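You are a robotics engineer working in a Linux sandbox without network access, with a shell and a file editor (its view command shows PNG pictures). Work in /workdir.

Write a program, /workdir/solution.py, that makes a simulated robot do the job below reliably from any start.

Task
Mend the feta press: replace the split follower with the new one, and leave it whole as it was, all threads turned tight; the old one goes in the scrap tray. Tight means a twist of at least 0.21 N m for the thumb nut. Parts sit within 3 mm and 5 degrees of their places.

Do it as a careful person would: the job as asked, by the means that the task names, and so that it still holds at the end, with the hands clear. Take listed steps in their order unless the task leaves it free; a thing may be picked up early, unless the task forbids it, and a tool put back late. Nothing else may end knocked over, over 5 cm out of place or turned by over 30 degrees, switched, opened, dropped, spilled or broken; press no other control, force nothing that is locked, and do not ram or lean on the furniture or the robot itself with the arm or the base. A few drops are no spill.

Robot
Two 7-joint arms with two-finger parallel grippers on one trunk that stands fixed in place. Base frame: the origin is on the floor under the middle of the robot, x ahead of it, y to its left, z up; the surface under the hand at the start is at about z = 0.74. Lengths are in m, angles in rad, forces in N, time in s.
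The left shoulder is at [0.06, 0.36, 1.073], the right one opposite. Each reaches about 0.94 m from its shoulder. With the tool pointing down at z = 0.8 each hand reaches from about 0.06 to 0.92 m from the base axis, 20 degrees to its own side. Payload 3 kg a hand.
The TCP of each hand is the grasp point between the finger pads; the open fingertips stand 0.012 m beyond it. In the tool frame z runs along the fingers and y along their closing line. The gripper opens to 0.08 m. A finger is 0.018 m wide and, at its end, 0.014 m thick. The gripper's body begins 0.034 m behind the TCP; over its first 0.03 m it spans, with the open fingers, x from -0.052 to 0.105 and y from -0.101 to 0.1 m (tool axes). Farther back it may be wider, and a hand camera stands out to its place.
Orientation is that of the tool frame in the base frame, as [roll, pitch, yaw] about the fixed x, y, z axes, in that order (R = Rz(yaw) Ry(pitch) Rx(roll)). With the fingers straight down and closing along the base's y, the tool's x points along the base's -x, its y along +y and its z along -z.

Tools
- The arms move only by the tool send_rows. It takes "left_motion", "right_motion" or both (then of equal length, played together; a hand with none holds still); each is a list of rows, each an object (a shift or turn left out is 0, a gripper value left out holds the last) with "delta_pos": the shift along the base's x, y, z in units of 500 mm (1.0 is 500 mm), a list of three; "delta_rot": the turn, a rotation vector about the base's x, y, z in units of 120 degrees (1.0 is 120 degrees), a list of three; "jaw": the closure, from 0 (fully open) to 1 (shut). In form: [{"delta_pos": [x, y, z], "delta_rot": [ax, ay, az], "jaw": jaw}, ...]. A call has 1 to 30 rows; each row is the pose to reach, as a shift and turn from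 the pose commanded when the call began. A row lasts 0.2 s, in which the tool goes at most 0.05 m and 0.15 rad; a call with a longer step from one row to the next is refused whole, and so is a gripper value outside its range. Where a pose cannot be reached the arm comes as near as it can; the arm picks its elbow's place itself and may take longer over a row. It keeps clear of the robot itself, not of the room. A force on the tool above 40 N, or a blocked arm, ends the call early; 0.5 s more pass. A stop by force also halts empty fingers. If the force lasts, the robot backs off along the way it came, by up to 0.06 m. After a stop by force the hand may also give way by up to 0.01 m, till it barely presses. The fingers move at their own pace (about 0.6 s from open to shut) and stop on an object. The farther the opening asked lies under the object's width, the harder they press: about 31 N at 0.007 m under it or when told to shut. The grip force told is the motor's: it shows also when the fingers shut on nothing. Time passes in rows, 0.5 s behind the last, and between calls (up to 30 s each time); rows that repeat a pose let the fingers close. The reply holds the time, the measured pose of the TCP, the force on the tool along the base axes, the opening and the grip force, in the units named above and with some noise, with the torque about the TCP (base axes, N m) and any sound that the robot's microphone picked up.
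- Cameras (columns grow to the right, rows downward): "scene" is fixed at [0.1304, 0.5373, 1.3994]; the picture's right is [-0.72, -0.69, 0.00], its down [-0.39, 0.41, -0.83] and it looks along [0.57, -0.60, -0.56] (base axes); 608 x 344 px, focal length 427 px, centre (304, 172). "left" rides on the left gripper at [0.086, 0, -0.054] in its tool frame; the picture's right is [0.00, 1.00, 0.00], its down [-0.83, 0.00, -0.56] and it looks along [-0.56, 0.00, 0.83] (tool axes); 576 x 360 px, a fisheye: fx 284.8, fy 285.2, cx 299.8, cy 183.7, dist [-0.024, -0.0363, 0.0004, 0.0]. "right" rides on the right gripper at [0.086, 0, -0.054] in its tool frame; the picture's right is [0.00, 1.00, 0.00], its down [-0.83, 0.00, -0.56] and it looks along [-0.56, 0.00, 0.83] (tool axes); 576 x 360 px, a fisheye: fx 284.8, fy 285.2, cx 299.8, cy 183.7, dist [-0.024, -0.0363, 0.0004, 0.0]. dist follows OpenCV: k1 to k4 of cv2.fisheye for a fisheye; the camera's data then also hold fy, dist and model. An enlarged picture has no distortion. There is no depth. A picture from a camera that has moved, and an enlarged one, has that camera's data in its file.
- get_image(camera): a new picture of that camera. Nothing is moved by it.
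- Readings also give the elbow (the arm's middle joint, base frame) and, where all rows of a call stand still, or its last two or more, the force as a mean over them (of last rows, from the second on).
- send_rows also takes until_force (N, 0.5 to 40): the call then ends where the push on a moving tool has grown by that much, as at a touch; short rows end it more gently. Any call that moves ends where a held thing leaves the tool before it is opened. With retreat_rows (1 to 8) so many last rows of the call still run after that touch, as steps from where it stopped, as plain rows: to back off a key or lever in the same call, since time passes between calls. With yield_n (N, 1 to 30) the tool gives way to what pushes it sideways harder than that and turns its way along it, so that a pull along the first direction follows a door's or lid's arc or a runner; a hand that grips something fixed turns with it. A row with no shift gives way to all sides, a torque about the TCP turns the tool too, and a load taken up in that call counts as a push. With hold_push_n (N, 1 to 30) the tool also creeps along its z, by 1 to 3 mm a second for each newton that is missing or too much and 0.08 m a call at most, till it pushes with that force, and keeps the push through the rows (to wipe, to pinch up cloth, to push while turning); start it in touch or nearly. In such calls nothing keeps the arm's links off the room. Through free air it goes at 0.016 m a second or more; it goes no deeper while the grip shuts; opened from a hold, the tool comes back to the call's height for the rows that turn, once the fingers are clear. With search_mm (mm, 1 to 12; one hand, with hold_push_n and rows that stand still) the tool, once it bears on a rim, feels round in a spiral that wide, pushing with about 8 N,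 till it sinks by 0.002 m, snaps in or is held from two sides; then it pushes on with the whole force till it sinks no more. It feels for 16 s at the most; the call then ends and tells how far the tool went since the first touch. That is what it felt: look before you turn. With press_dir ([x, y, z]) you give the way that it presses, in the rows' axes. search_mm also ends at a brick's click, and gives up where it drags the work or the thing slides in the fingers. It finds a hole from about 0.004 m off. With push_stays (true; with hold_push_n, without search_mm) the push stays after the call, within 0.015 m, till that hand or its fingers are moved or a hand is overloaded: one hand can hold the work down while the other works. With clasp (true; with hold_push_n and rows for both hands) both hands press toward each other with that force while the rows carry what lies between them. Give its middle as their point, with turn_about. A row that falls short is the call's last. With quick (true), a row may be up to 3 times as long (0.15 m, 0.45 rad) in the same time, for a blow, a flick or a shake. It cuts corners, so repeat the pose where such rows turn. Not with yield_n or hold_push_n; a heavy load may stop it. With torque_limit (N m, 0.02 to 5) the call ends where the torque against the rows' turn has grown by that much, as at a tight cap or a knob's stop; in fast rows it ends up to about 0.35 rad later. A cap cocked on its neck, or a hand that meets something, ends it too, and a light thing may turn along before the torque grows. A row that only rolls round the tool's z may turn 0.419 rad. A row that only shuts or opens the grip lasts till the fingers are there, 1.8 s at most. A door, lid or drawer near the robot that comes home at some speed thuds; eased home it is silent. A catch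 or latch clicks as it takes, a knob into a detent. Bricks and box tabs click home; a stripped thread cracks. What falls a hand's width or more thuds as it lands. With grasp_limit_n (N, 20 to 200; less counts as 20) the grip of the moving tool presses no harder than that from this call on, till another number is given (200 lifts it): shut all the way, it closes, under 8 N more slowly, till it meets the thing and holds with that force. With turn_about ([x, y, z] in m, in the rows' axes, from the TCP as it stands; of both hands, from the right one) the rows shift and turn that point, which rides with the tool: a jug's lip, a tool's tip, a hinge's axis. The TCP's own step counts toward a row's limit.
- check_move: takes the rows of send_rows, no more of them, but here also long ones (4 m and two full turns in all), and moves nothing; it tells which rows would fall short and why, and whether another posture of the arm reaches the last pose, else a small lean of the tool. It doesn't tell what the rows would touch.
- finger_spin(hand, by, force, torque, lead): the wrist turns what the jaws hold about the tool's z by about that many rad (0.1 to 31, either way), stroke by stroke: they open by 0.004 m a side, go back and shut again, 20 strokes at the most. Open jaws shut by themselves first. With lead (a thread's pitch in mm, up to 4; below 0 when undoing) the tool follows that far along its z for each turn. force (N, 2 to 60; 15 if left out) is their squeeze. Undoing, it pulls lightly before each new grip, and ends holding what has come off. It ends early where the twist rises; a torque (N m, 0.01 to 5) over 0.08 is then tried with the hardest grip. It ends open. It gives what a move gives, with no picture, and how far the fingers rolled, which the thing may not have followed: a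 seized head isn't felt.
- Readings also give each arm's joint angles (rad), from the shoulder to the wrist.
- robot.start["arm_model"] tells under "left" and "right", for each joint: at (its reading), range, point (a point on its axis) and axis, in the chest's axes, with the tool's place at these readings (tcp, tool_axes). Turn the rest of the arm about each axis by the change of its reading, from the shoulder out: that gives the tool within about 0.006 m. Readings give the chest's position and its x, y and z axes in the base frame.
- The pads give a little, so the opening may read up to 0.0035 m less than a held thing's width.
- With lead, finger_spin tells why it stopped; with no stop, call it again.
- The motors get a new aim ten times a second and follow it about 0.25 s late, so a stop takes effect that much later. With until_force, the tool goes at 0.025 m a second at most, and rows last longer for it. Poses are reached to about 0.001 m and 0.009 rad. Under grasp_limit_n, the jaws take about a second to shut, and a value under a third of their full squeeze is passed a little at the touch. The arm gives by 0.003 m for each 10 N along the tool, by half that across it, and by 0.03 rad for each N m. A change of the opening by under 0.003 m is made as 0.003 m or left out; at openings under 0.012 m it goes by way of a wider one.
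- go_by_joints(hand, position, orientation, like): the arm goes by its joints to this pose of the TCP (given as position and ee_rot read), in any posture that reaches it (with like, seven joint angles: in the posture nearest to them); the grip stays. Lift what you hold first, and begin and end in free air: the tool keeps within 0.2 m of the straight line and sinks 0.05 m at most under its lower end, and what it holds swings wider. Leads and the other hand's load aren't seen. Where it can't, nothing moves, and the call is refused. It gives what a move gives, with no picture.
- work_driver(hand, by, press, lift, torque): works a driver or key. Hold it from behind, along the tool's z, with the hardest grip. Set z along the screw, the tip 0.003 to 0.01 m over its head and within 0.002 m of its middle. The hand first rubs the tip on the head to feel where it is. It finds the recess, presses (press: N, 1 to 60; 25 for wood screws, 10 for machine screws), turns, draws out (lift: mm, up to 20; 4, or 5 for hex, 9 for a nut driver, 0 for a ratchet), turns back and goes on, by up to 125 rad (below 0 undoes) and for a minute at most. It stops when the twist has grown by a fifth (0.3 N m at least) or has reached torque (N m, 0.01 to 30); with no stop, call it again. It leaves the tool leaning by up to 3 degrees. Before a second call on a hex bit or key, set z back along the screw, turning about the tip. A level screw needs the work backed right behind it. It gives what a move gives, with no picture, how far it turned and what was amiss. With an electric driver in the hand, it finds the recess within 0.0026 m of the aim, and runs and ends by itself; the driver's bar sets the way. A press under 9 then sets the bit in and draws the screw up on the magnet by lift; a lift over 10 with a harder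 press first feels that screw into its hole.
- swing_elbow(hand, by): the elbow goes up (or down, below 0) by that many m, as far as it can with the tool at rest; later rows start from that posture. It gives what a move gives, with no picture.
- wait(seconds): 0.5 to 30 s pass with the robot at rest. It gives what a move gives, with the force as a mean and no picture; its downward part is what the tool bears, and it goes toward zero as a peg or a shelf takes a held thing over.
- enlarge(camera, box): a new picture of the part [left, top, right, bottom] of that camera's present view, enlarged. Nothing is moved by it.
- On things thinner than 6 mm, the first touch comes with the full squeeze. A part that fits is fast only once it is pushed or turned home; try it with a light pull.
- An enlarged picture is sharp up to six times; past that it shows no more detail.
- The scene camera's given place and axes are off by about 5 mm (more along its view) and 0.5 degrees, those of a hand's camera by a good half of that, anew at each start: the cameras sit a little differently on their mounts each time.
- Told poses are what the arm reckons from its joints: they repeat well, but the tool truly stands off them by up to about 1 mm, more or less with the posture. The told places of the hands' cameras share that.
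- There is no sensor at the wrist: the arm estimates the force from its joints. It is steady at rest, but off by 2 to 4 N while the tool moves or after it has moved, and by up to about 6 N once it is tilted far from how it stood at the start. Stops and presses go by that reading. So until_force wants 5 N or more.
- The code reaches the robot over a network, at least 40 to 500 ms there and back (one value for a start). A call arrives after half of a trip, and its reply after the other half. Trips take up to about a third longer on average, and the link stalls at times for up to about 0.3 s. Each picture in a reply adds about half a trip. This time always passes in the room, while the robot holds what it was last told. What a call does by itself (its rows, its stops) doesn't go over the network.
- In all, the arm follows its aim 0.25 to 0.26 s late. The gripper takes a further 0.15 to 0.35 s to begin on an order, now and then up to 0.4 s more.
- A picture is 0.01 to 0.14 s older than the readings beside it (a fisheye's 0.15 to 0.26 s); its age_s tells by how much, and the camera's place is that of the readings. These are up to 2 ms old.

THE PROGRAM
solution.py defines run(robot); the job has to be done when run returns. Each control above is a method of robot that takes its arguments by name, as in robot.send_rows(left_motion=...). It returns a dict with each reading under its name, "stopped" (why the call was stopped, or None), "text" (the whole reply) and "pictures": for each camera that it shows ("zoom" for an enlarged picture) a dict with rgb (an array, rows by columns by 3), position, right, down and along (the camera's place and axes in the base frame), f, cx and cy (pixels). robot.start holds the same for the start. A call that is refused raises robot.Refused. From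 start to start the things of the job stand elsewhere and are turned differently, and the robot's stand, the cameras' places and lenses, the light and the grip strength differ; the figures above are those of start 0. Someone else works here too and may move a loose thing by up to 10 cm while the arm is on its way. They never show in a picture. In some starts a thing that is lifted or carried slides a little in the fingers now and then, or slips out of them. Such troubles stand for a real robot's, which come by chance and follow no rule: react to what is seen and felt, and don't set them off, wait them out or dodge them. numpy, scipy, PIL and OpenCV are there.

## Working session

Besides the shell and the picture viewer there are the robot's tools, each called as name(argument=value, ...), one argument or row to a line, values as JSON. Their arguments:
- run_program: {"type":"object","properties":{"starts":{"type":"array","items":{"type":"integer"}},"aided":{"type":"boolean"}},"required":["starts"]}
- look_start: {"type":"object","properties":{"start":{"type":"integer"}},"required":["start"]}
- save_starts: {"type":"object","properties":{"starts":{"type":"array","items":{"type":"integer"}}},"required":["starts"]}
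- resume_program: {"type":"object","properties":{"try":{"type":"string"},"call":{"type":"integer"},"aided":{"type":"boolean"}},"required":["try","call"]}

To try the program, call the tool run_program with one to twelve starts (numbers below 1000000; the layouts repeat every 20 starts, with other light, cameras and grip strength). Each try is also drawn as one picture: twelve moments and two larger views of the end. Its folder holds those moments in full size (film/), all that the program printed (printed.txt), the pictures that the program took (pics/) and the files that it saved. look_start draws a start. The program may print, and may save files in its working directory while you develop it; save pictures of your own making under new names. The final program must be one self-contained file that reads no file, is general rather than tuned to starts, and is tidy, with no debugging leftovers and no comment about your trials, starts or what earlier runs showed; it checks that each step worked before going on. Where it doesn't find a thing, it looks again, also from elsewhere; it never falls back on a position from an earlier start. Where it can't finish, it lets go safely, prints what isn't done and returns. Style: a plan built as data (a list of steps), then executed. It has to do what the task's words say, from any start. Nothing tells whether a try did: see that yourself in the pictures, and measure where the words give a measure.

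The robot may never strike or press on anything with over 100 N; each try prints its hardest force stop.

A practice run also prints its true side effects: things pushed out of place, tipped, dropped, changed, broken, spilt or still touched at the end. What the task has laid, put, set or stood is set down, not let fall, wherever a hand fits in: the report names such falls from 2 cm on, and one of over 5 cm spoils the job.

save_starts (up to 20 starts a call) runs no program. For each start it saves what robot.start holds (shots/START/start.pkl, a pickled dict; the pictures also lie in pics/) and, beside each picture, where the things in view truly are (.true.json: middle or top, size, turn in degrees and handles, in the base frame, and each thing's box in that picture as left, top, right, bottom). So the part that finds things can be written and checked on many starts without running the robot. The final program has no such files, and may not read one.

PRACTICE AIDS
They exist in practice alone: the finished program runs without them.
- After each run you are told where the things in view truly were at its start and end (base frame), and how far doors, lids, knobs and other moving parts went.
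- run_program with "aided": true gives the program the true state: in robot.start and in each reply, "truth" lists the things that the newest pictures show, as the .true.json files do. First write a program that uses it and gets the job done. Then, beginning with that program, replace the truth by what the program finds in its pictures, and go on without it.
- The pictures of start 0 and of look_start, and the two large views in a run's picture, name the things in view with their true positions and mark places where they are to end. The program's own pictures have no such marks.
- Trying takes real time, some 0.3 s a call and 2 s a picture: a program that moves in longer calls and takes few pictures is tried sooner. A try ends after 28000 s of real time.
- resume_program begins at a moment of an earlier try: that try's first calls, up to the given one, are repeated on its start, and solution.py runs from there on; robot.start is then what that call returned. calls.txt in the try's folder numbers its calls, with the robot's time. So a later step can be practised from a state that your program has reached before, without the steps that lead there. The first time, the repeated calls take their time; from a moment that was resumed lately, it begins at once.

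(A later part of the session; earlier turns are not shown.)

```bash
cd /workdir && sed -n 394,470p runs/017_start120/log.txt | cut -c1-250
```

```text
 831.5 STEP recover
 834.8   #392 l n2 o43 [627.8, 44.5, 958.6] y0.00 e [0.1, -0.3, -0.4] F [0.8, 0.8, -2.0] Tz 0.43 w42.6 j7 0.61 
 836.1   #393 l n2  [649.2, 34.5, 962.0] y0.00 e [0.3, 0.3, -1.0] F [0.5, 1.2, -2.0] Tz 0.05 w42.6 j7 0.61 
 836.1  GAUGE 107_l_left_spacer FAIL 0.25/0.11 w0.24 [644.5, 41.2, 875.6] d [-4.4, 7.0, 0.6] yaw -9.5 tilt 0.3  TRUE d[41.5, 15.2, 106.6] tilt 90
 839.3   #395 l n4 o80 [567.5, 43.9, 1014.9] y0.00 e [-0.0, 0.3, -0.1] F [0.9, 2.5, -0.5] Tz 0.15 w79.8 j7 0.62 
 839.3  GAUGE 109_l_left_spacer OK 0.85/0.70 w0.02 [609.2, 33.8, 779.9] d [6.9, 8.2, 10.9] yaw -126.3 tilt 88.9  TRUE d[-0.1, -0.0, 1.1] tilt 90
 839.3  SEEK 108_l_seek_left_spacer True [609.2, 33.8, 779.9] cpu 3.3
 845.3   #398 l n3  [572.5, 25.7, 962.7] y0.00 e [-0.4, -0.3, -0.3] F [-1.8, 1.0, -1.2] Tz 0.19 w79.8 j7 0.67 
 845.3  GAUGE 110_l_left_spacer OK 0.90/0.76 w0.03 [609.1, 33.9, 779.8] d [6.2, 7.9, 10.8] yaw -126.6 tilt 89.2  TRUE d[-0.2, 0.1, 1.0] tilt 90
 854.6   #400 l n22 o0 [590.4, 27.7, 957.5] y-2.33 e [0.3, 0.3, -0.2] F [-0.2, 2.9, -2.0] Tz -0.06 w0.0 j7 -0.87 
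 858.0   #401 l n12  [598.7, 27.6, 955.3] y2.68 e [-0.1, -0.5, 0.3] F [-1.3, 1.7, -2.7] Tz 0.01 w0.0 j7 -0.55 
 863.3   #402 l n22  [598.8, 27.5, 847.4] y2.68 e [0.0, -0.6, -0.1] F [-2.3, 2.9, -0.9] Tz 0.19 w0.0 j7 -0.46 
 865.8   #403 l n8  [599.1, 27.4, 812.8] y2.68 e [0.3, -0.7, -0.5] F [-1.3, 2.1, -2.7] Tz 0.22 w0.0 j7 -0.44 
 868.5   #404 l n10  [599.2, 28.1, 803.4] y2.68 e [0.0, 0.0, 0.0] F [-1.8, 1.8, -0.6] Tz 0.23 w0.0 j7 -0.44 STOP stopped in row 9 (left hand): the force on the tool changed by as much as was asked; the commanded pose now lies on the row's line, as fa
 869.9   #405 l n2  [598.9, 27.3, 803.3] y2.68 e [-0.3, -0.8, 1.4] F [-1.7, 1.4, 2.4] Tz 0.18 w0.0 j7 -0.44 
 873.1   #406 l n11  [577.7, 49.0, 801.8] y2.68 e [-0.3, -0.3, -0.1] F [-1.0, 2.0, -2.8] Tz 0.01 w0.0 j7 -0.58 
 875.0   #407 l n5  [577.4, 49.7, 831.4] y2.68 e [-0.6, 0.4, -0.5] F [-1.8, 0.9, -1.8] Tz -0.16 w0.0 j7 -0.58 
 876.9   #408 l n5  [577.5, 49.3, 955.3] y2.68 e [-0.5, -0.0, 0.3] F [-2.4, 1.6, -1.2] Tz 0.02 w0.0 j7 -0.61 
 881.5   #409 l n22 o80 [562.1, 41.1, 984.3] y0.85 e [0.0, 0.0, 0.0] F [-0.5, 2.9, -1.3] Tz 0.07 w80.1 j7 -2.07 STOP the hand fell short of its aim
 881.5 TROUBLE Trouble('the left hand was stopped: the hand fell short of its aim') 
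 881.5 STEP recover
 884.5   #411 l n2 o80 [561.8, 41.0, 984.2] y0.85 e [-0.3, -0.1, -0.1] F [-0.2, 2.5, -1.2] Tz 0.03 w80.1 j7 -2.07 
 885.6   #412 l n3  [560.4, 41.2, 994.5] y0.85 e [0.0, 0.0, 0.0] F [-0.5, 2.1, -1.1] Tz 0.12 w80.1 j7 -2.07 STOP the hand fell short of its aim
 890.5  UNWIND [420.1, 460.2, 1049.7] [-0.141, -0.522, -0.124, 2.642, -0.075, 1.018, -0.206]
 894.2   #414 l n14  [648.8, 33.8, 962.9] y0.00 e [-0.1, -0.4, -0.1] F [0.5, -0.4, -1.2] Tz 0.25 w80.1 j7 0.59 
 894.2  GAUGE 111_l_left_spacer FAIL 0.24/0.10 w0.24 [643.7, 40.8, 875.9] d [-5.3, 6.6, 0.9] yaw -9.5 tilt 0.0  TRUE d[46.7, 9.8, 106.9] tilt 90
 896.9   #416 l n4 o80 [548.2, 34.0, 1015.3] y0.00 e [-0.9, 0.1, 0.3] F [-0.8, 0.6, -1.4] Tz -0.02 w80.1 j7 0.63 
 896.9  GAUGE 113_l_left_spacer OK 0.88/0.74 w0.03 [602.6, 38.9, 779.9] d [7.2, 8.6, 10.9] yaw -127.5 tilt 89.2  TRUE d[-0.6, 0.1, 1.0] tilt 90
 896.9  SEEK 112_l_seek_left_spacer True [602.6, 38.9, 779.9] cpu 4.0
 903.7   #419 l n3  [566.1, 31.3, 963.1] y0.00 e [-0.3, 0.2, 0.1] F [-0.4, -0.5, -3.4] Tz 0.17 w80.1 j7 0.64 
 903.7  GAUGE 114_l_left_spacer OK 0.91/0.78 w0.03 [602.6, 38.9, 779.8] d [6.2, 7.9, 10.8] yaw -128.0 tilt 89.1  TRUE d[-0.6, 0.1, 1.0] tilt 90
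 912.5   #421 l n22 o0 [583.2, 32.4, 958.3] y-2.33 e [-0.5, -0.1, 0.6] F [-2.0, 0.3, -1.4] Tz 0.17 w0.0 j7 -0.92 
 915.9   #422 l n12  [592.0, 32.9, 955.2] y2.68 e [-0.3, -0.2, 0.2] F [-1.1, 0.8, -1.6] Tz 0.3 w0.0 j7 -0.48 
 921.2   #423 l n22  [592.5, 32.8, 847.3] y2.68 e [0.2, -0.3, -0.2] F [-1.5, 1.4, -0.9] Tz 0.31 w0.0 j7 -0.39 
 923.8   #424 l n8  [592.5, 33.0, 814.0] y2.68 e [0.2, -0.1, 0.8] F [-0.5, 1.7, -2.8] Tz -0.04 w0.0 j7 -0.38 
 926.5   #425 l n10  [592.2, 32.6, 803.7] y2.67 e [0.0, 0.0, 0.0] F [-1.8, 2.7, -0.5] Tz 0.07 w0.0 j7 -0.43 STOP stopped in row 9 (left hand): the force on the tool changed by as much as was asked; the commanded pose now lies on the row's line, as fa
 927.8   #426 l n2  [592.4, 32.5, 803.5] y2.67 e [0.2, -0.1, 1.3] F [-1.8, 2.6, 1.5] Tz 0.18 w0.0 j7 -0.43 
 931.0   #427 l n11  [570.9, 53.7, 801.7] y2.67 e [-0.1, -0.1, -0.5] F [-1.4, 1.3, -3.4] Tz 0.25 w0.0 j7 -0.58 
 932.9   #428 l n5  [570.6, 54.6, 831.8] y2.67 e [-0.4, 0.8, -0.4] F [-1.6, 1.3, -2.5] Tz 0.11 w0.0 j7 -0.57 
 934.8   #429 l n5  [570.8, 54.2, 954.6] y2.67 e [-0.2, 0.4, -0.4] F [-1.4, 1.3, -2.3] Tz 0.18 w0.0 j7 -0.59 
 939.4   #430 l n22 o80 [554.0, 46.1, 984.6] y0.82 e [0.0, 0.0, 0.0] F [-1.2, 1.7, -1.6] Tz 0.12 w80.1 j7 -2.12 STOP the hand fell short of its aim
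 939.4 TROUBLE Trouble('the left hand was stopped: the hand fell short of its aim') 
 939.4 STEP recover
 942.4   #432 l n2 o80 [554.1, 46.3, 984.5] y0.82 e [0.1, 0.2, -0.1] F [-1.2, 1.4, -1.4] Tz 0.14 w80.1 j7 -2.12 
 943.5   #433 l n3  [553.3, 45.6, 994.9] y0.82 e [0.0, 0.0, 0.0] F [-0.2, 1.8, -0.6] Tz 0.1 w80.1 j7 -2.11 STOP the hand fell short of its aim
 948.7  UNWIND [419.8, 460.1, 1050.2] [-0.152, -0.524, -0.117, 2.644, -0.066, 1.016, -0.218]
 952.4   #435 l n14  [648.6, 33.7, 962.5] y0.00 e [-0.3, -0.5, -0.5] F [-0.5, 1.6, -2.1] Tz 0.19 w80.1 j7 0.59 
 952.4  GAUGE 115_l_left_spacer FAIL 0.23/0.12 w0.25 [643.5, 41.0, 876.2] d [-5.4, 6.8, 1.2] yaw -9.5 tilt 0.3  TRUE d[52.6, 4.0, 107.2] tilt 90
 955.1   #437 l n4 o80 [542.8, 39.0, 1014.9] y0.00 e [0.2, 0.1, -0.1] F [1.5, 1.7, -1.3] Tz 0.09 w80.1 j7 0.63 
 955.1  GAUGE 117_l_left_spacer OK 0.90/0.75 w0.03 [596.9, 44.3, 779.9] d [7.0, 8.5, 10.9] yaw -126.3 tilt 89.2  TRUE d[-0.4, -0.5, 1.0] tilt 90
 955.1  SEEK 116_l_seek_left_spacer True [596.9, 44.3, 779.9] cpu 3.0
 961.0   #440 l n3  [561.3, 36.5, 962.6] y0.00 e [0.7, -0.0, -0.4] F [1.5, 0.2, -1.9] Tz 0.24 w80.1 j7 0.64 
 961.0  GAUGE 118_l_left_spacer OK 0.91/0.77 w0.03 [597.0, 44.5, 779.9] d [6.4, 8.0, 10.9] yaw -125.9 tilt 89.2  TRUE d[-0.3, -0.3, 1.0] tilt 90
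 966.4   #442 l n10 o42 [586.9, 31.7, 954.8] y-0.68 e [-0.0, -0.4, -0.2] F [-0.4, 1.4, -0.5] Tz 0.18 w42.0 j7 -0.06 
 971.7   #443 l n22  [586.6, 31.8, 848.2] y-0.68 e [-0.3, -0.3, -0.4] F [-0.3, 0.9, -1.7] Tz 0.17 w42.0 j7 0.05 
 973.7   #444 l n5  [586.8, 31.9, 829.0] y-0.68 e [-0.1, -0.2, -0.2] F [0.3, 1.0, -1.3] Tz 0.24 w42.0 j7 0.05 
 973.7  GAUGE 119_l_left_spacer OK 0.74/0.55 w0.04 [597.4, 44.7, 779.3] d [0.4, 0.2, -0.5] yaw -129.0 tilt 88.2  TRUE d[-0.1, 0.1, 0.6] tilt 90
 977.3   #446 l n10  [587.1, 32.8, 784.8] y-0.71 e [0.1, 0.2, -0.4] F [-0.7, 0.7, -0.5] Tz 0.46 w42.0 j7 0.03 
 977.3  GAUGE 120_l_left_spacer OK 0.73/0.53 w0.05 [596.1, 45.3, 778.8] d [-1.4, 0.6, -0.5] yaw -128.0 tilt 88.9  TRUE d[-1.5, 0.8, 0.0] tilt 90
 979.4   #448 l n2  [585.6, 33.1, 785.1] y-0.72 e [0.1, -0.1, -0.1] F [0.3, 1.5, -0.3] Tz 0.29 w42.0 j7 0.03 
 981.6   #449 l n0 o0 [585.6, 33.1, 785.1] y-0.72 e [0.1, -0.1, -0.1] F [0.3, 1.6, -0.3] Tz 0.29 w19.8 j7 0.03 
 983.2   #450 l n3  [585.6, 33.4, 799.7] y-0.72 e [0.1, 0.2, -0.5] F [-1.7, 1.1, -0.8] Tz 0.09 w19.8 j7 0.03 
 983.2  GAUGE 121_l_left_spacer FAIL 0.35/0.20 w0.06 [590.1, 42.1, 797.5] d [-2.0, 1.1, 4.1] yaw -130.3 tilt 88.9 grip [3.0, 9.6, 1.0] TRUE d[-2.4, 2.6, 3.7] tilt 89
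 983.2  GAUGE 122_l_left_spacer OK 0.57/0.37 w0.06 [594.5, 38.8, 793.6] d [2.4, -2.2, 0.2] yaw 141.6 tilt 89.1 grip [-0.2, 9.9, 6.9] TRUE d[2.0, -0.7, -0.2] tilt 89
 986.9   #453 l n5  [586.0, 33.2, 958.9] y-0.72 e [0.5, -0.0, -0.1] F [0.2, 0.1, -1.5] Tz 0.19 w19.8 j7 -0.10 
 989.8   #454 l n10  [472.0, 112.0, 959.0] y0.00 e [0.4, -0.2, -0.0] F [0.3, -0.3, -1.9] Tz 0.22 w19.8 j7 0.52 
 992.0   #455 l n6  [471.0, 112.3, 787.4] y0.00 e [-0.6, 0.1, -0.5] F [-0.5, 1.2, 0.1] Tz 0.07 w19.8 j7 0.79 
 992.0  GAUGE 123_l_left_spacer OK 0.53/0.22 w0.04 [471.2, 121.8, 781.0] d [0.0, -0.4, 0.5] yaw -178.6 tilt 89.2 grip [-0.2, 9.5, 6.4] TRUE d[1.3, -0.2, -0.9] tilt 89
 994.9   #457 l n6  [471.4, 112.5, 765.6] y0.00 e [-0.1, -0.2, 0.2] F [-0.4, 0.7, -2.1] Tz 0.1 w19.8 j7 0.82 
 997.2   #458 l n7  [471.7, 112.4, 756.6] y0.00 e [0.0, 0.0, 0.0] F [-0.9, 1.3, -0.7] Tz 0.19 w19.8 j7 0.83 STOP stopped in row 7 (left hand): the force on the tool changed by as much as was asked; the commanded pose now lies on the row's line, as fa
 998.7   #459 l n0 o38 [471.7, 112.4, 756.5] y0.00 e [0.0, 0.0, -0.1] F [-0.9, 1.3, -0.7] Tz 0.19 w37.8 j7 0.83 
1000.5   #460 l n4  [471.4, 112.3, 800.1] y0.00 e [-0.3, -0.1, -0.5] F [0.2, -1.0, -2.5] Tz 0.14 w37.8 j7 0.77 
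1000.5 TROUBLE Trouble('the left spacer is not yet seen to stand upright') 
1000.5 STEP recover
1004.2   #462 l n5 o43 [470.7, 112.4, 954.8] y0.00 e [-1.0, 0.0, -0.2] F [0.0, 1.3, -1.5] Tz 0.08 w42.9 j7 0.53 
1006.5   #463 l n4 o80 [411.5, 122.1, 1014.8] y0.00 e [-0.4, 0.2, -0.2] F [1.0, 0.6, -2.0] Tz 0.05 w79.8 j7 0.46 
1006.5  GAUGE 125_l_left_spacer OK 0.77/0.51 w0.03 [472.9, 101.4, 751.2] d [0.4, -9.2, 11.2] yaw 88.5 tilt 87.4  TRUE d[-1.3, -0.6, 1.6] tilt 90
```

```bash
cd /workdir && sed -n 345,455p runs/017_start115/log.txt | cut -c1-200 | grep -v "n2  \["
```

```text
 592.3  SEEK 089_r_seek_left_spacer False  cpu 4.2
 601.7   #342 r n19 o80 [541.0, 4.4, 1014.8] y-0.90 e [-0.1, 0.0, -0.2] F [-1.3, 2.0, -1.4] Tz 0.07 w80.0 j7 1.04 
 601.7  GAUGE 091_r_left_spacer FAIL 0.38/0.24 w-0.01 [675.0, 38.0, 760.0] d [1.3, 9.9, 11.0] yaw -86.6 tilt 88.8  TRUE d[149.1, -168.0, 1.2] tilt 90
 601.7  GAUGE 092_r_left_spacer FAIL 0.40/0.24 w-0.01 [674.9, 38.1, 760.0] d [1.2, 10.0, 11.0] yaw -86.8 tilt 88.8  TRUE d[149.1, -167.9, 1.2] tilt 90
 601.7  SEEK 090_r_seek_left_spacer False  cpu 4.2
 612.5   #346 r n22 o80 [617.0, -38.0, 1015.5] y2.16 e [-0.1, 1.2, 0.5] F [-3.1, 3.2, -0.8] Tz -0.08 w80.0 j7 -1.90 
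 614.6   #347 r n7  [637.7, -50.5, 1015.3] y3.00 e [-0.1, 0.6, 0.3] F [-1.7, 2.5, -0.6] Tz 0.04 w80.0 j7 -2.72 
 614.6  SEEK 093_r_seek_left_spacer False  cpu 2.9
 623.6   #349 r n23 o80 [518.0, 117.9, 1015.3] y0.00 e [-0.4, 0.5, 0.3] F [-0.3, 0.8, 0.2] Tz 0.09 w80.0 j7 0.41 
 623.6  GAUGE 095_r_left_spacer OK 0.58/0.39 w0.02 [534.4, 191.3, 751.1] d [9.3, -3.9, 11.1] yaw 152.2 tilt 88.6  TRUE d[-0.5, -0.0, -7.7] tilt 90
 623.6  SEEK 094_r_seek_left_spacer True [534.4, 191.3, 751.1] cpu 4.3
 630.5   #352 r n4  [495.4, 195.8, 962.9] y0.00 e [-0.1, -0.2, -0.1] F [0.0, 1.5, -0.8] Tz 0.18 w80.0 j7 0.51 
 630.5  GAUGE 096_r_left_spacer OK 0.68/0.55 w0.01 [534.7, 190.0, 751.2] d [9.2, -5.9, 11.2] yaw 150.7 tilt 89.0  TRUE d[0.1, -0.9, -7.6] tilt 90
 635.8   #354 r n18  [420.0, -459.8, 1050.3] y0.00 e [0.0, 0.2, 0.3] F [-0.2, 3.0, -2.3] Tz 0.09 w80.0 j7 -0.57 
 642.6   #355 l n22 o42 [488.8, 279.2, 984.4] y-2.47 e [-0.6, -0.8, -0.3] F [-1.0, 1.8, 0.9] Tz -0.14 w42.1 j7 -2.32 
 645.6   #356 l n11  [520.8, 198.3, 955.3] y2.61 e [-0.2, 0.1, 0.3] F [-2.3, 0.4, 1.0] Tz -0.01 w42.1 j7 -3.25 
 648.0   #357 l n22  [521.7, 198.6, 922.5] y2.60 e [0.0, 0.0, 0.0] F [-1.7, 3.2, -0.5] Tz -0.32 w42.1 j7 -3.64 STOP the hand fell short of its aim
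 652.9   #360 l n22 o42 [521.9, 198.5, 956.2] y-1.17 e [0.7, 0.2, 1.2] F [-2.7, 0.5, -0.2] Tz -0.09 w42.1 j7 -3.32 
 653.9   #361 l n11  [521.4, 198.1, 957.1] y-0.54 e [0.4, -0.1, 2.1] F [-2.3, 1.9, -0.7] Tz -0.18 w42.1 j7 -3.38 
 654.9   #362 l n22  [521.6, 198.3, 957.2] y2.81 e [0.0, 0.0, 0.0] F [-2.3, 1.3, 0.5] Tz -0.15 w42.1 j7 -3.26 STOP the hand fell short of its aim
 658.9   #364 l n5 o42 [521.5, 198.4, 969.8] y2.68 e [0.0, 0.0, 0.0] F [-0.7, -0.4, 1.2] Tz -0.04 w42.1 j7 -2.09 STOP the hand fell short of its aim
 658.9 TROUBLE Trouble('the left hand was stopped: the hand fell short of its aim') 
 658.9 STEP recover
 661.6   #366 l n2 o43 [521.5, 198.5, 968.9] y2.68 e [0.0, 0.1, -0.9] F [-0.5, 0.0, 1.2] Tz -0.06 w42.1 j7 -2.09 
 663.6   #367 l n4  [521.8, 198.2, 1049.1] y2.68 e [0.3, -0.2, -0.9] F [-0.4, 2.7, 0.2] Tz -0.26 w42.1 j7 -1.00 
 669.3  UNWIND [420.1, 460.3, 1049.6] [-0.508, -0.529, 0.227, 2.637, 0.131, 1.026, -0.38]
 672.2   #369 l n8 o80 [474.0, 189.5, 1015.5] y0.00 e [-0.7, -0.5, 0.5] F [0.0, 2.9, -2.2] Tz 0.03 w80.0 j7 0.21 
 672.2  GAUGE 098_l_left_spacer OK 0.64/0.51 w0.01 [536.4, 191.6, 751.1] d [12.4, -4.1, 11.1] yaw 151.5 tilt 89.1  TRUE d[2.0, 1.0, -7.8] tilt 90
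 672.2  SEEK 097_l_seek_left_spacer True [536.4, 191.6, 751.1] cpu 3.8
 678.2   #372 l n3  [498.2, 196.3, 963.4] y0.00 e [0.2, -0.7, 0.4] F [-0.6, 2.2, -1.1] Tz -0.14 w80.0 j7 0.28 
 678.2  GAUGE 099_l_left_spacer OK 0.58/0.48 w0.01 [537.1, 192.1, 751.1] d [9.1, -4.9, 11.1] yaw 149.3 tilt 89.1  TRUE d[2.5, 1.2, -7.7] tilt 90
 684.0   #374 l n5 o0 [528.0, 196.8, 955.3] y-0.50 e [-0.5, -0.4, 0.3] F [-1.2, 2.0, -2.0] Tz -0.08 w0.0 j7 -0.15 
 689.2   #375 l n22  [528.8, 196.3, 847.7] y-0.50 e [0.3, -0.9, 1.1] F [-0.1, 1.0, -0.9] Tz 0.01 w0.0 j7 0.09 
 692.8   #376 l n14  [528.1, 197.3, 783.2] y-0.50 e [-0.4, 0.1, 0.7] F [-2.4, 1.1, -0.6] Tz -0.02 w0.0 j7 0.22 
 694.3   #377 l n10  [528.8, 196.9, 781.5] y-0.50 e [0.0, 0.0, 0.0] F [-1.9, 1.2, -0.9] Tz -0.01 w0.0 j7 0.22 STOP stopped in row 3 (left hand): the force on the tool changed by as much as was asked; 
 696.1   #378 l n5  [528.3, 196.8, 811.3] y-0.50 e [-0.5, -0.1, -0.2] F [-0.7, 1.8, -2.2] Tz -0.07 w0.0 j7 0.17 
 697.9   #379 l n5  [527.9, 196.7, 955.0] y-0.50 e [-0.9, -0.2, -0.0] F [-2.8, 0.6, -0.9] Tz -0.18 w0.0 j7 -0.15 
 700.6   #380 l n5 o80 [476.6, 192.0, 1014.9] y0.00 e [-0.5, -0.1, -0.1] F [-1.6, 0.9, -0.5] Tz -0.12 w79.8 j7 0.19 
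 700.6  GAUGE 101_l_left_spacer OK 0.58/0.50 w0.01 [536.7, 192.4, 751.1] d [13.2, -3.4, 11.1] yaw 151.6 tilt 89.1  TRUE d[2.1, 1.5, -7.7] tilt 90
 700.6  SEEK 100_l_seek_left_spacer True [536.7, 192.4, 751.1] cpu 4.0
 706.9   #383 l n3  [497.5, 197.9, 962.6] y0.00 e [-0.6, 0.4, -0.4] F [-2.1, 1.6, -2.6] Tz -0.12 w79.8 j7 0.27 
 706.9  GAUGE 102_l_left_spacer OK 0.58/0.50 w0.01 [537.1, 191.9, 751.1] d [9.0, -5.6, 11.1] yaw 150.9 tilt 89.1  TRUE d[2.5, 0.9, -7.8] tilt 90
 712.5   #385 l n5 o0 [528.1, 196.6, 954.7] y-0.50 e [-0.4, -0.3, -0.3] F [-0.6, 0.1, -1.5] Tz 0.0 w0.0 j7 -0.15 
 717.7   #386 l n22  [528.3, 196.0, 846.4] y-0.50 e [-0.2, -0.9, -0.2] F [-2.0, 0.9, -3.1] Tz -0.07 w0.0 j7 0.10 
 721.3   #387 l n14  [528.0, 196.5, 782.5] y-0.50 e [-0.5, -0.4, 0.0] F [-1.4, 2.4, -1.8] Tz -0.1 w0.0 j7 0.24 
 722.7   #388 l n10  [528.0, 196.9, 781.6] y-0.50 e [0.0, 0.0, 0.0] F [-1.2, 3.0, -1.9] Tz -0.12 w0.0 j7 0.24 STOP stopped in row 3 (left hand): the force on the tool changed by as much as was asked; 
 724.5   #389 l n5  [527.7, 196.4, 811.4] y-0.50 e [-0.3, -0.5, -0.2] F [-0.3, 3.2, -2.2] Tz 0.01 w0.0 j7 0.18 
 726.3   #390 l n5  [527.5, 196.1, 954.6] y-0.50 e [-0.5, -0.8, -0.4] F [-1.8, 1.9, -2.9] Tz -0.22 w0.0 j7 -0.15 
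 728.9   #391 l n5 o80 [477.0, 191.6, 1014.5] y0.00 e [-0.1, -0.3, -0.5] F [-0.2, 1.4, -2.7] Tz -0.07 w80.0 j7 0.17 
 728.9  GAUGE 104_l_left_spacer OK 0.65/0.52 w0.01 [536.7, 191.6, 751.1] d [13.1, -4.2, 11.1] yaw 166.0 tilt 89.4  TRUE d[2.3, 1.0, -7.8] tilt 90
 728.9  SEEK 103_l_seek_left_spacer True [536.7, 191.6, 751.1] cpu 5.5
 736.5   #394 l n3  [498.3, 196.7, 962.7] y0.00 e [0.0, -0.3, -0.3] F [-2.7, 0.9, -2.0] Tz -0.04 w80.0 j7 0.26 
 736.5  GAUGE 105_l_left_spacer OK 0.58/0.52 w0.01 [537.0, 192.2, 751.1] d [8.7, -4.8, 11.1] yaw 150.9 tilt 89.0  TRUE d[2.4, 1.3, -7.7] tilt 90
 744.5   #396 l n22 o42 [517.1, 199.1, 956.8] y-2.66 e [0.5, -0.3, -0.3] F [-2.2, 2.1, -1.2] Tz -0.11 w42.1 j7 -2.66 
 747.4   #397 l n9  [523.4, 199.8, 955.1] y2.61 e [0.2, -0.5, 0.1] F [-2.3, 2.3, -0.5] Tz -0.08 w42.1 j7 -3.63 
 752.6   #398 l n22  [523.1, 200.2, 848.7] y2.61 e [-0.1, -0.1, 0.5] F [-1.0, 0.8, 0.7] Tz -0.06 w42.1 j7 -3.66 
 754.2   #399 l n9  [523.1, 202.1, 834.7] y2.61 e [0.0, 0.0, 0.0] F [-0.1, 0.7, 1.7] Tz -0.03 w42.1 j7 -3.66 STOP the hand fell short of its aim
 759.6   #401 l n4  [522.2, 201.4, 955.1] y2.61 e [-0.9, -0.7, 0.1] F [0.6, 1.0, -0.3] Tz -0.1 w42.1 j7 -3.04 
 765.4   #402 l n22 o0 [526.8, 198.3, 955.2] y-1.01 e [-0.6, 0.1, 0.2] F [-2.1, 2.5, -1.0] Tz -0.19 w0.0 j7 -0.35 
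 767.4   #403 l n6  [528.4, 197.4, 955.1] y-0.50 e [0.0, 0.1, 0.1] F [-1.0, 2.5, -0.2] Tz -0.07 w0.0 j7 -0.18 
 772.6   #404 l n22  [528.1, 197.3, 847.0] y-0.50 e [-0.3, 0.0, 0.4] F [-1.1, 1.2, -1.2] Tz -0.09 w0.0 j7 -0.33 
 776.2   #405 l n14  [528.0, 197.2, 782.3] y-0.50 e [-0.4, -0.1, -0.3] F [-2.7, 0.6, 0.3] Tz -0.13 w0.0 j7 -0.42 
 777.7   #406 l n10  [528.1, 197.2, 781.6] y-0.50 e [0.0, 0.0, 0.0] F [-2.5, 0.8, 0.4] Tz -0.14 w0.0 j7 -0.42 STOP stopped in row 4 (left hand): the force on the tool changed by as much as was asked; 
 779.5   #407 l n5  [527.5, 197.0, 811.7] y-0.50 e [-0.6, -0.2, 0.1] F [-0.3, 2.2, -2.6] Tz -0.12 w0.0 j7 -0.38 
 781.2   #408 l n5  [528.1, 198.0, 954.8] y-0.50 e [0.0, 0.8, -0.2] F [-1.0, -0.9, -2.9] Tz -0.14 w0.0 j7 -0.18 
 784.0   #409 l n5 o80 [476.7, 192.0, 1014.3] y0.00 e [-0.3, -0.2, -0.7] F [-0.3, 1.5, -3.0] Tz -0.09 w80.0 j7 0.47 
 784.0  GAUGE 107_l_left_spacer OK 0.57/0.50 w0.01 [536.8, 192.3, 751.1] d [13.2, -4.1, 11.1] yaw 150.2 tilt 89.1  TRUE d[2.1, 1.4, -7.7] tilt 90
 784.0  SEEK 106_l_seek_left_spacer True [536.8, 192.3, 751.1] cpu 3.9
 790.1   #412 l n3  [497.5, 197.5, 962.6] y0.00 e [-0.6, 0.1, -0.4] F [-3.4, 2.3, -0.8] Tz -0.01 w80.0 j7 0.40 
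 790.1  GAUGE 108_l_left_spacer OK 0.61/0.50 w0.01 [536.6, 192.4, 751.2] d [8.4, -5.0, 11.2] yaw 149.3 tilt 88.5  TRUE d[2.0, 1.5, -7.6] tilt 90
 796.5   #414 l n5 o0 [528.0, 197.8, 954.2] y-0.50 e [0.0, 0.3, -0.8] F [-1.2, 1.7, -2.4] Tz -0.14 w0.0 j7 -0.17 
 801.7   #415 l n22  [527.4, 197.3, 846.7] y-0.50 e [-0.6, -0.2, -0.1] F [-0.8, 1.7, -1.7] Tz -0.05 w0.0 j7 -0.30 
 805.3   #416 l n14  [527.1, 197.7, 782.8] y-0.50 e [-0.9, 0.2, -0.0] F [-1.8, 0.7, -1.6] Tz -0.17 w0.0 j7 -0.39 
 806.8   #417 l n10  [527.3, 197.5, 781.5] y-0.50 e [0.0, 0.0, 0.0] F [-0.9, 1.4, -1.1] Tz -0.15 w0.0 j7 -0.39 STOP stopped in row 3 (left hand): the force on the tool changed by as much as was asked;
 808.5   #418 l n5  [527.6, 197.7, 811.6] y-0.50 e [0.3, 0.2, 0.1] F [-0.5, -0.4, -2.5] Tz -0.15 w0.0 j7 -0.35 
 810.3   #419 l n5  [527.2, 197.8, 955.2] y-0.50 e [-0.1, 0.3, 0.2] F [-0.5, 1.7, -2.6] Tz -0.04 w0.0 j7 -0.16 
 813.0   #420 l n5 o80 [476.5, 192.5, 1015.1] y0.00 e [-0.1, 0.1, 0.1] F [-0.9, 0.9, -0.7] Tz -0.17 w79.6 j7 0.46 
 813.0  GAUGE 110_l_left_spacer OK 0.59/0.51 w0.01 [536.6, 192.5, 751.1] d [13.2, -4.1, 11.1] yaw 149.9 tilt 89.1  TRUE d[2.0, 1.6, -7.7] tilt 90
 813.0  SEEK 109_l_seek_left_spacer True [536.6, 192.5, 751.1] cpu 5.3
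 820.6   #423 l n3  [498.5, 197.3, 962.7] y0.00 e [0.5, -0.3, -0.3] F [-1.5, 1.2, 0.4] Tz 0.01 w79.6 j7 0.39 
 820.6  GAUGE 111_l_left_spacer OK 0.57/0.48 w0.01 [537.3, 192.2, 751.1] d [9.3, -5.4, 11.1] yaw 151.6 tilt 89.2  TRUE d[2.7, 1.2, -7.7] tilt 90
 825.2   #425 l n5 o42 [524.5, 200.6, 955.0] y-0.53 e [1.0, 0.3, -0.0] F [-0.9, 2.6, -1.0] Tz -0.04 w41.6 j7 -0.19 
 830.4   #426 l n22  [524.5, 200.5, 846.4] y-0.53 e [1.0, 0.2, 0.3] F [-1.3, 2.2, -2.3] Tz -0.05 w41.6 j7 -0.34 
 833.0   #427 l n9  [523.8, 200.0, 806.1] y-0.53 e [0.3, -0.3, -0.4] F [-1.9, 1.4, -1.2] Tz -0.18 w41.6 j7 -0.39 
 833.0  GAUGE 112_l_left_spacer OK 0.92/0.83 w0.02 [534.0, 191.2, 758.9] d [-3.3, -1.0, 7.8] yaw 161.2 tilt 89.7  TRUE d[-0.5, 0.5, -0.1] tilt 90
 836.4   #429 l n10  [521.2, 199.7, 762.2] y-0.55 e [0.8, 0.1, -0.3] F [-2.3, 0.6, -1.3] Tz 0.02 w41.6 j7 -0.46 
 836.4  GAUGE 113_l_left_spacer OK 0.94/0.85 w0.08 [534.1, 191.2, 758.7] d [0.1, -0.1, -0.2] yaw -114.7 tilt 90.0  TRUE d[-0.4, 0.4, -0.3] tilt 90
 842.5   #434 l n0 o0 [520.4, 199.7, 762.6] y-0.55 e [-0.1, 0.2, 0.1] F [-1.0, 0.4, -0.7] Tz 0.01 w19.8 j7 -0.46 
 843.8   #435 l n3  [520.4, 199.6, 777.1] y-0.55 e [-0.1, 0.1, -0.4] F [-0.4, 2.1, -1.4] Tz -0.06 w19.8 j7 -0.44 
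 843.8  GAUGE 114_l_left_spacer OK 0.93/0.78 w0.07 [534.2, 191.4, 773.3] d [0.0, 0.2, 0.2] yaw 149.5 tilt 89.8 grip [-16.1, 0.1, 3.8] TRUE d[-0.3, 0.6, -0.6] tilt 90
 846.7   #437 l n6  [520.6, 200.1, 959.4] y-0.55 e [0.1, 0.6, 0.4] F [-2.0, 0.1, -1.4] Tz 0.01 w19.8 j7 -0.20 
 851.7   #438 l n21  [406.4, 45.7, 958.4] y-2.50 e [-0.1, -0.0, -0.6] F [-2.0, 2.1, 1.1] Tz -0.17 w19.8 j7 -0.84 
 853.7   #439 l n6  [406.6, 45.9, 791.4] y-2.50 e [0.1, 0.2, 0.0] F [-2.9, 2.7, 1.6] Tz -0.24 w19.8 j7 -0.48 
 853.7  GAUGE 115_l_left_spacer OK 0.91/0.70 w0.01 [398.2, 40.8, 775.9] d [-1.8, 0.2, -1.3] yaw 37.1 tilt 43.9 grip [-17.9, -1.0, 3.7] TRUE d[-1.3, 0.0, -0.8] tilt 44
 856.1   #441 l n6  [408.4, 46.5, 770.4] y-2.50 e [0.2, 0.9, -0.2] F [-4.1, 0.9, 1.9] Tz -0.31 w19.8 j7 -0.44 
 858.4   #442 l n7  [408.8, 46.1, 761.1] y-2.49 e [0.0, 0.0, 0.0] F [-3.4, 1.4, 1.4] Tz -0.3 w19.8 j7 -0.42 STOP stopped in row 7 (left hand): the force on the tool changed by as much as was asked; th
 859.7   #443 l n0 o38 [408.8, 46.1, 761.1] y-2.49 e [0.0, 0.0, 0.0] F [-3.5, 1.5, 1.3] Tz -0.33 w37.7 j7 -0.42 
 861.3   #444 l n4  [408.3, 45.9, 804.7] y-2.49 e [-0.5, -0.2, -0.4] F [-3.8, 3.6, 0.8] Tz -0.33 w37.7 j7 -0.51 
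 861.3 TROUBLE Trouble('the left spacer is not yet seen to stand upright') 
 861.3 STEP recover
 864.8   #446 l n5 o43 [408.6, 46.4, 954.7] y-2.49 e [-0.2, 0.3, -0.3] F [-3.6, 2.8, 0.0] Tz -0.36 w42.8 j7 -0.83 
 866.3   #447 l n4  [409.0, 46.5, 1050.1] y-2.49 e [0.2, 0.4, 0.1] F [-2.4, 1.2, 0.6] Tz -0.18 w42.8 j7 -1.02 
 869.8  UNWIND [420.0, 460.2, 1050.0] [-0.51, -0.527, 0.229, 2.637, 0.133, 1.03, -0.38]
 873.7   #449 l n12 o80 [340.1, 40.4, 1015.2] y0.00 e [-0.3, -0.6, 0.2] F [-3.1, 2.4, -2.2] Tz -0.03 w79.8 j7 0.46 
```

```bash
cd /workdir && ls runs/017_start110/pics | wc -l; ls runs/017_start110/pics | sed -n 225,250p; cat t20.py; cat sub.py; grep MOUNT runs/017_start110/log.txt; cat runs/017_start110/pics/$(ls runs/017_start110/pics | grep json | sed -n 120p)
```

```text
562
384_zoom.json
384_zoom.png
388_zoom.json
388_zoom.png
390_zoom.json
390_zoom.png
400_zoom.json
400_zoom.png
403_zoom.json
403_zoom.png
406_zoom.json
406_zoom.png
412_zoom.json
412_zoom.png
416_zoom.json
416_zoom.png
421_zoom.json
421_zoom.png
426_zoom.json
426_zoom.png
431_zoom.json
431_zoom.png
433_zoom.json
433_zoom.png
438_zoom.json
438_zoom.png
import pickle,glob,sys,time,numpy as np
from clean import *
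class A: pass
def load(f):
    d=pickle.load(open(f,'rb')); sc=Scene()
    al={t.name:t for t in [sc.board,sc.base,sc.tray,sc.hoop,*sc.studs.values(),*sc.parts.values()]}
    for n,(p,R,s) in d['things'].items(): al[n].pose=Pose(p,R); al[n].seated=s
    a=A(); a.held=None; a.opening=d['opening']; a.tool=Pose(*d['tool']); v=View(d['pic'],d['mount']); a.look=lambda:v
    th=al[d['thing']]; th.astray=True; th.seated=False
    return d,sc,a,v,th
if __name__=='__main__':
  for s,first,cnt in [(103,86,5),(104,84,4),(105,97,3),(106,92,4),(107,94,4),(108,119,4),(109,98,5)]:
    if str(s) not in sys.argv[1:]: continue
    for f in [f for f in sorted(glob.glob(f'runs/016_start{s}/*seek*.pkl')) if int(f.split('/')[-1][:3])>=first][:cnt]:
        d,sc,a,v,th=load(f); sc.identify=lambda *x:False; t0=time.time(); F=[]
        cb=sc.could_be
        def cb2(t,v,fit):
            r=cb(t,v,fit)
            if r: F.append(fit)
            return r
        sc.could_be=cb2
        T=[t for t in d['truth'] if t['name']==d['thing']]; c=np.array(T[0]['centre']) if T else np.zeros(3)
        sc.seek(a,th,d['centre'],0.18,th.pose.yaw); mid=lambda f:f.pose(th.kind.height/2*UP)
        good=[f for f in F if np.linalg.norm(mid(f)-c)<.012]; bad=[f for f in F if np.linalg.norm(mid(f)-c)>=.012]
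        sh=lambda f:'%.2f/%.2f w%.2f d%s t%.0f'%(f.support,f.all_round,v.warmth(th.kind.shape,f.pose),np.round((mid(f)-c)*1000).astype(int),np.degrees(f.pose.tilt))
        print(s,f.split('/')[-1][:3],'off %.2f'%np.abs(c-d['centre'])[:2].max(),'true t',T[0]['tilt'] if T else '','GOOD',sh(good[0]) if good else '-','BAD',len(bad),sh(bad[0]) if bad else '-','cpu %.0f'%(time.time()-t0),flush=True)
def sub(f,a,b):
    f='/workdir/src/'+f; s=open(f).read(); assert s.count(a)==1,(f,s.count(a),a); open(f,'w').write(s.replace(a,b))
  62.0  MOUNT right [-0.7, 1.7, 8.5, 0.9, 0.2, -0.5] [607.0, -151.0, 911.1]
  97.0  MOUNT left [2.4, -0.5, 0.9, 4.0, 4.3, -0.6] [598.5, -0.8, 911.0]
{"position": [0.3272, -0.2318, 0.8444], "right": [0.0027, 1.0, 0.0031], "down": [0.856, -0.0039, 0.517], "along": [0.517, 0.0012, -0.856], "f": 1107.2, "cx": 260.6, "cy": -185.4, "age_s": 0.229}
```

```bash
cd /workdir && awk '/DROP crossbar/{f=1} f' runs/017_start119/log.txt | head -40 | cut -c1-230; ls runs/017_start119/*crossbar*pkl runs/017_start113/*crossbar*pkl | head -20
```

```text
 515.9 DROP crossbar [621.8, -72.9, 960.2]
 515.9    HEARD ['heard: thud']
 517.1   #340 r n0 o40 [621.9, -73.1, 960.2] y1.46 e [0.1, 0.3, 0.2] F [0.1, -0.6, 0.5] Tz -0.19 w39.6 j7 -1.31 
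 519.4 TROUBLE Trouble('the crossbar has slipped from the right hand') 
 519.4 STEP recover
 522.0   #344 r n2 o43 [621.8, -73.1, 960.2] y1.46 e [-0.0, 0.3, 0.2] F [0.2, -0.6, 0.5] Tz -0.18 w43.2 j7 -1.31 
 525.0   #345 r n12  [663.5, -76.5, 962.9] y0.00 e [0.1, 0.0, -0.1] F [-0.2, 0.6, 0.5] Tz 0.01 w43.2 j7 0.02 
 525.0  GAUGE 086_r_crossbar FAIL 0.26/0.12 w0.06 [651.8, -67.1, 859.5] d [-11.6, 9.4, 0.5] yaw -4.5 tilt 0.1  TRUE d[30.8, 6.9, 30.5] tilt 0
 527.6   #347 r n4 o80 [562.4, -73.2, 1014.6] y0.00 e [0.6, -0.3, -0.4] F [-0.1, 0.1, 0.5] Tz -0.14 w80.1 j7 0.13 
 527.6  GAUGE 088_r_crossbar OK 0.92/0.75 w0.18 [620.8, -74.7, 827.2] d [0.3, 0.7, 0.2] yaw -7.4 tilt 0.1  TRUE d[-0.2, -0.7, -1.8] tilt 0
 527.6  SEEK 087_r_seek_crossbar True [620.8, -74.7, 827.2] cpu 8.7
 537.8   #350 r n3  [590.9, -74.9, 963.1] y0.00 e [0.1, -0.2, 0.1] F [-1.4, 0.4, -0.1] Tz -0.02 w80.1 j7 0.06 
 537.8  GAUGE 089_r_crossbar OK 0.92/0.74 w0.18 [620.9, -74.7, 827.3] d [0.1, 0.0, 0.2] yaw -7.5 tilt 0.0  TRUE d[-0.1, -0.7, -1.7] tilt 0
 544.9   #352 r n20 o52 [620.7, -75.4, 954.7] y1.44 e [-0.2, -0.7, -0.3] F [2.4, -3.0, -1.1] Tz -0.41 w51.9 j7 -1.05 
 548.7   #353 r n16  [621.3, -74.6, 888.4] y1.43 e [0.0, 0.0, 0.0] F [2.7, -2.7, -0.4] Tz -0.54 w51.9 j7 -0.99 STOP stopped in row 16 (right hand): the force on the tool changed by as much as was asked; the commanded pose now lies
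 549.7   #354 r n2  [621.5, -74.9, 918.4] y1.43 e [0.2, -0.3, 0.0] F [3.2, -2.1, -1.9] Tz -0.5 w51.9 j7 -1.02 
 551.9   #355 r n2  [621.7, -75.5, 954.9] y1.43 e [0.4, -0.9, -0.1] F [3.5, -2.5, -1.2] Tz -0.43 w51.9 j7 -1.05 
 554.5   #356 r n9 o52 [620.7, -75.2, 954.3] y1.44 e [-0.2, -0.5, -0.7] F [-0.6, -0.9, 0.4] Tz -0.15 w51.9 j7 -1.26 
 558.3   #357 r n16  [621.0, -75.0, 883.2] y1.44 e [0.1, -0.3, -0.1] F [0.1, -0.3, 1.2] Tz -0.11 w51.9 j7 -1.32 
 558.3  GAUGE 090_r_crossbar OK 0.94/0.75 w0.13 [620.7, -73.9, 828.1] d [-0.2, 0.8, 0.7] yaw -7.4 tilt 0.6  TRUE d[-0.3, 0.2, -0.9] tilt 0
 560.2   #359 r n9  [621.1, -74.8, 870.9] y1.44 e [0.0, 0.0, 0.0] F [0.6, -1.7, 1.9] Tz -0.13 w51.9 j7 -1.33 STOP stopped in row 5 (right hand): the force on the tool changed by as much as was asked; the commanded pose now lies on
 561.2   #360 r n2  [621.1, -74.9, 900.6] y1.44 e [0.0, -0.1, -0.3] F [-0.8, -0.7, -0.9] Tz -0.2 w51.9 j7 -1.31 
 563.8   #361 r n3  [620.7, -75.0, 954.7] y1.44 e [-0.4, -0.2, -0.3] F [-0.2, -0.3, 0.1] Tz -0.13 w51.9 j7 -1.27 
 566.4   #362 r n9 o52 [620.3, -73.2, 954.7] y1.44 e [-0.4, 0.5, -0.3] F [2.3, -1.6, -0.8] Tz -0.34 w51.9 j7 -1.06 
 570.3   #363 r n16  [620.9, -73.6, 888.6] y1.43 e [0.0, 0.0, 0.0] F [2.8, -3.1, 0.1] Tz -0.37 w51.9 j7 -0.99 STOP stopped in row 16 (right hand): the force on the tool changed by as much as was asked; the commanded pose now lies 
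 571.2   #364 r n2  [621.3, -73.6, 919.0] y1.43 e [0.4, 0.0, 0.4] F [2.7, -1.4, -0.9] Tz -0.33 w51.9 j7 -1.02 
 573.1   #365 r n2  [621.2, -73.5, 955.7] y1.43 e [0.3, 0.1, 0.7] F [3.5, -3.0, -1.1] Tz -0.6 w51.9 j7 -1.06 
 574.7   #366 r n4 o52 [620.8, -73.4, 955.2] y1.44 e [0.1, 0.3, 0.2] F [1.8, -1.6, -0.5] Tz -0.23 w51.9 j7 -1.03 
 578.5   #367 r n16  [621.2, -73.3, 884.5] y1.44 e [0.5, 0.4, 0.4] F [2.6, -1.6, 0.2] Tz -0.27 w51.9 j7 -1.00 
 578.5  GAUGE 091_r_crossbar OK 0.94/0.70 w0.23 [620.9, -74.6, 828.8] d [0.2, -0.8, 0.8] yaw -7.4 tilt 0.1  TRUE d[-0.1, -0.7, -0.2] tilt 0
 580.2   #369 r n9  [621.2, -74.3, 873.7] y1.45 e [0.0, 0.0, 0.0] F [2.6, -1.0, 0.4] Tz -0.3 w51.9 j7 -1.00 STOP stopped in row 5 (right hand): the force on the tool changed by as much as was asked; the commanded pose now lies on 
 581.2   #370 r n2  [621.0, -74.3, 903.6] y1.45 e [-0.2, 0.0, -0.1] F [2.9, -1.9, -1.0] Tz -0.4 w51.9 j7 -1.02 
 583.4   #371 r n3  [621.2, -74.4, 955.0] y1.45 e [0.0, -0.1, -0.0] F [2.2, -2.1, -1.4] Tz -0.39 w51.9 j7 -1.05 
 585.5   #372 r n7 o52 [621.5, -74.7, 954.6] y1.44 e [0.6, -0.0, -0.4] F [-0.2, -0.4, 0.3] Tz 0.02 w51.9 j7 -1.29 
 589.3   #373 r n16  [620.9, -74.6, 884.6] y1.44 e [0.0, 0.1, -0.2] F [-0.8, 1.4, 1.6] Tz -0.1 w51.9 j7 -1.34 
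 589.3  GAUGE 092_r_crossbar OK 0.94/0.75 w0.13 [620.8, -73.8, 828.2] d [-0.1, 0.8, -0.7] yaw -7.5 tilt 0.5  TRUE d[-0.2, 0.2, -0.8] tilt 0
 591.3   #375 r n9  [621.0, -73.9, 871.2] y1.45 e [0.0, 0.0, 0.0] F [-1.3, 0.2, 1.8] Tz -0.06 w52.2 j7 -1.35 STOP stopped in row 5 (right hand): the force on the tool changed by as much as was asked; the commanded pose now lies on
 592.2   #376 r n2  [620.8, -73.9, 900.7] y1.45 e [-0.2, 0.0, -0.5] F [-0.9, 0.3, 0.4] Tz -0.14 w51.9 j7 -1.33 
 594.6   #377 r n3  [620.8, -74.3, 954.9] y1.45 e [-0.2, -0.4, -0.1] F [-0.9, 0.9, 0.5] Tz -0.08 w51.9 j7 -1.29 
 597.2   #378 r n9 o52 [620.5, -74.1, 954.7] y1.44 e [-0.3, -0.4, -0.3] F [2.8, -1.0, -1.4] Tz -0.41 w51.9 j7 -1.07 
runs/017_start113/098_l_crossbar.pkl
runs/017_start113/099_l_seek_crossbar.pkl
runs/017_start113/107_l_seek_crossbar.pkl
runs/017_start113/116_l_seek_crossbar.pkl
runs/017_start113/125_l_seek_crossbar.pkl
runs/017_start113/133_l_seek_crossbar.pkl
runs/017_start113/141_l_seek_crossbar.pkl
runs/017_start113/150_l_seek_crossbar.pkl
runs/017_start113/158_l_seek_crossbar.pkl
runs/017_start119/086_r_crossbar.pkl
runs/017_start119/087_r_seek_crossbar.pkl
runs/017_start119/093_r_crossbar.pkl
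runs/017_start119/094_r_seek_crossbar.pkl
runs/017_start119/102_r_crossbar.pkl
runs/017_start119/103_r_seek_crossbar.pkl
runs/017_start119/111_r_crossbar.pkl
runs/017_start119/112_r_seek_crossbar.pkl
runs/017_start119/119_r_crossbar.pkl
runs/017_start119/120_r_seek_crossbar.pkl
runs/017_start119/128_r_crossbar.pkl
```

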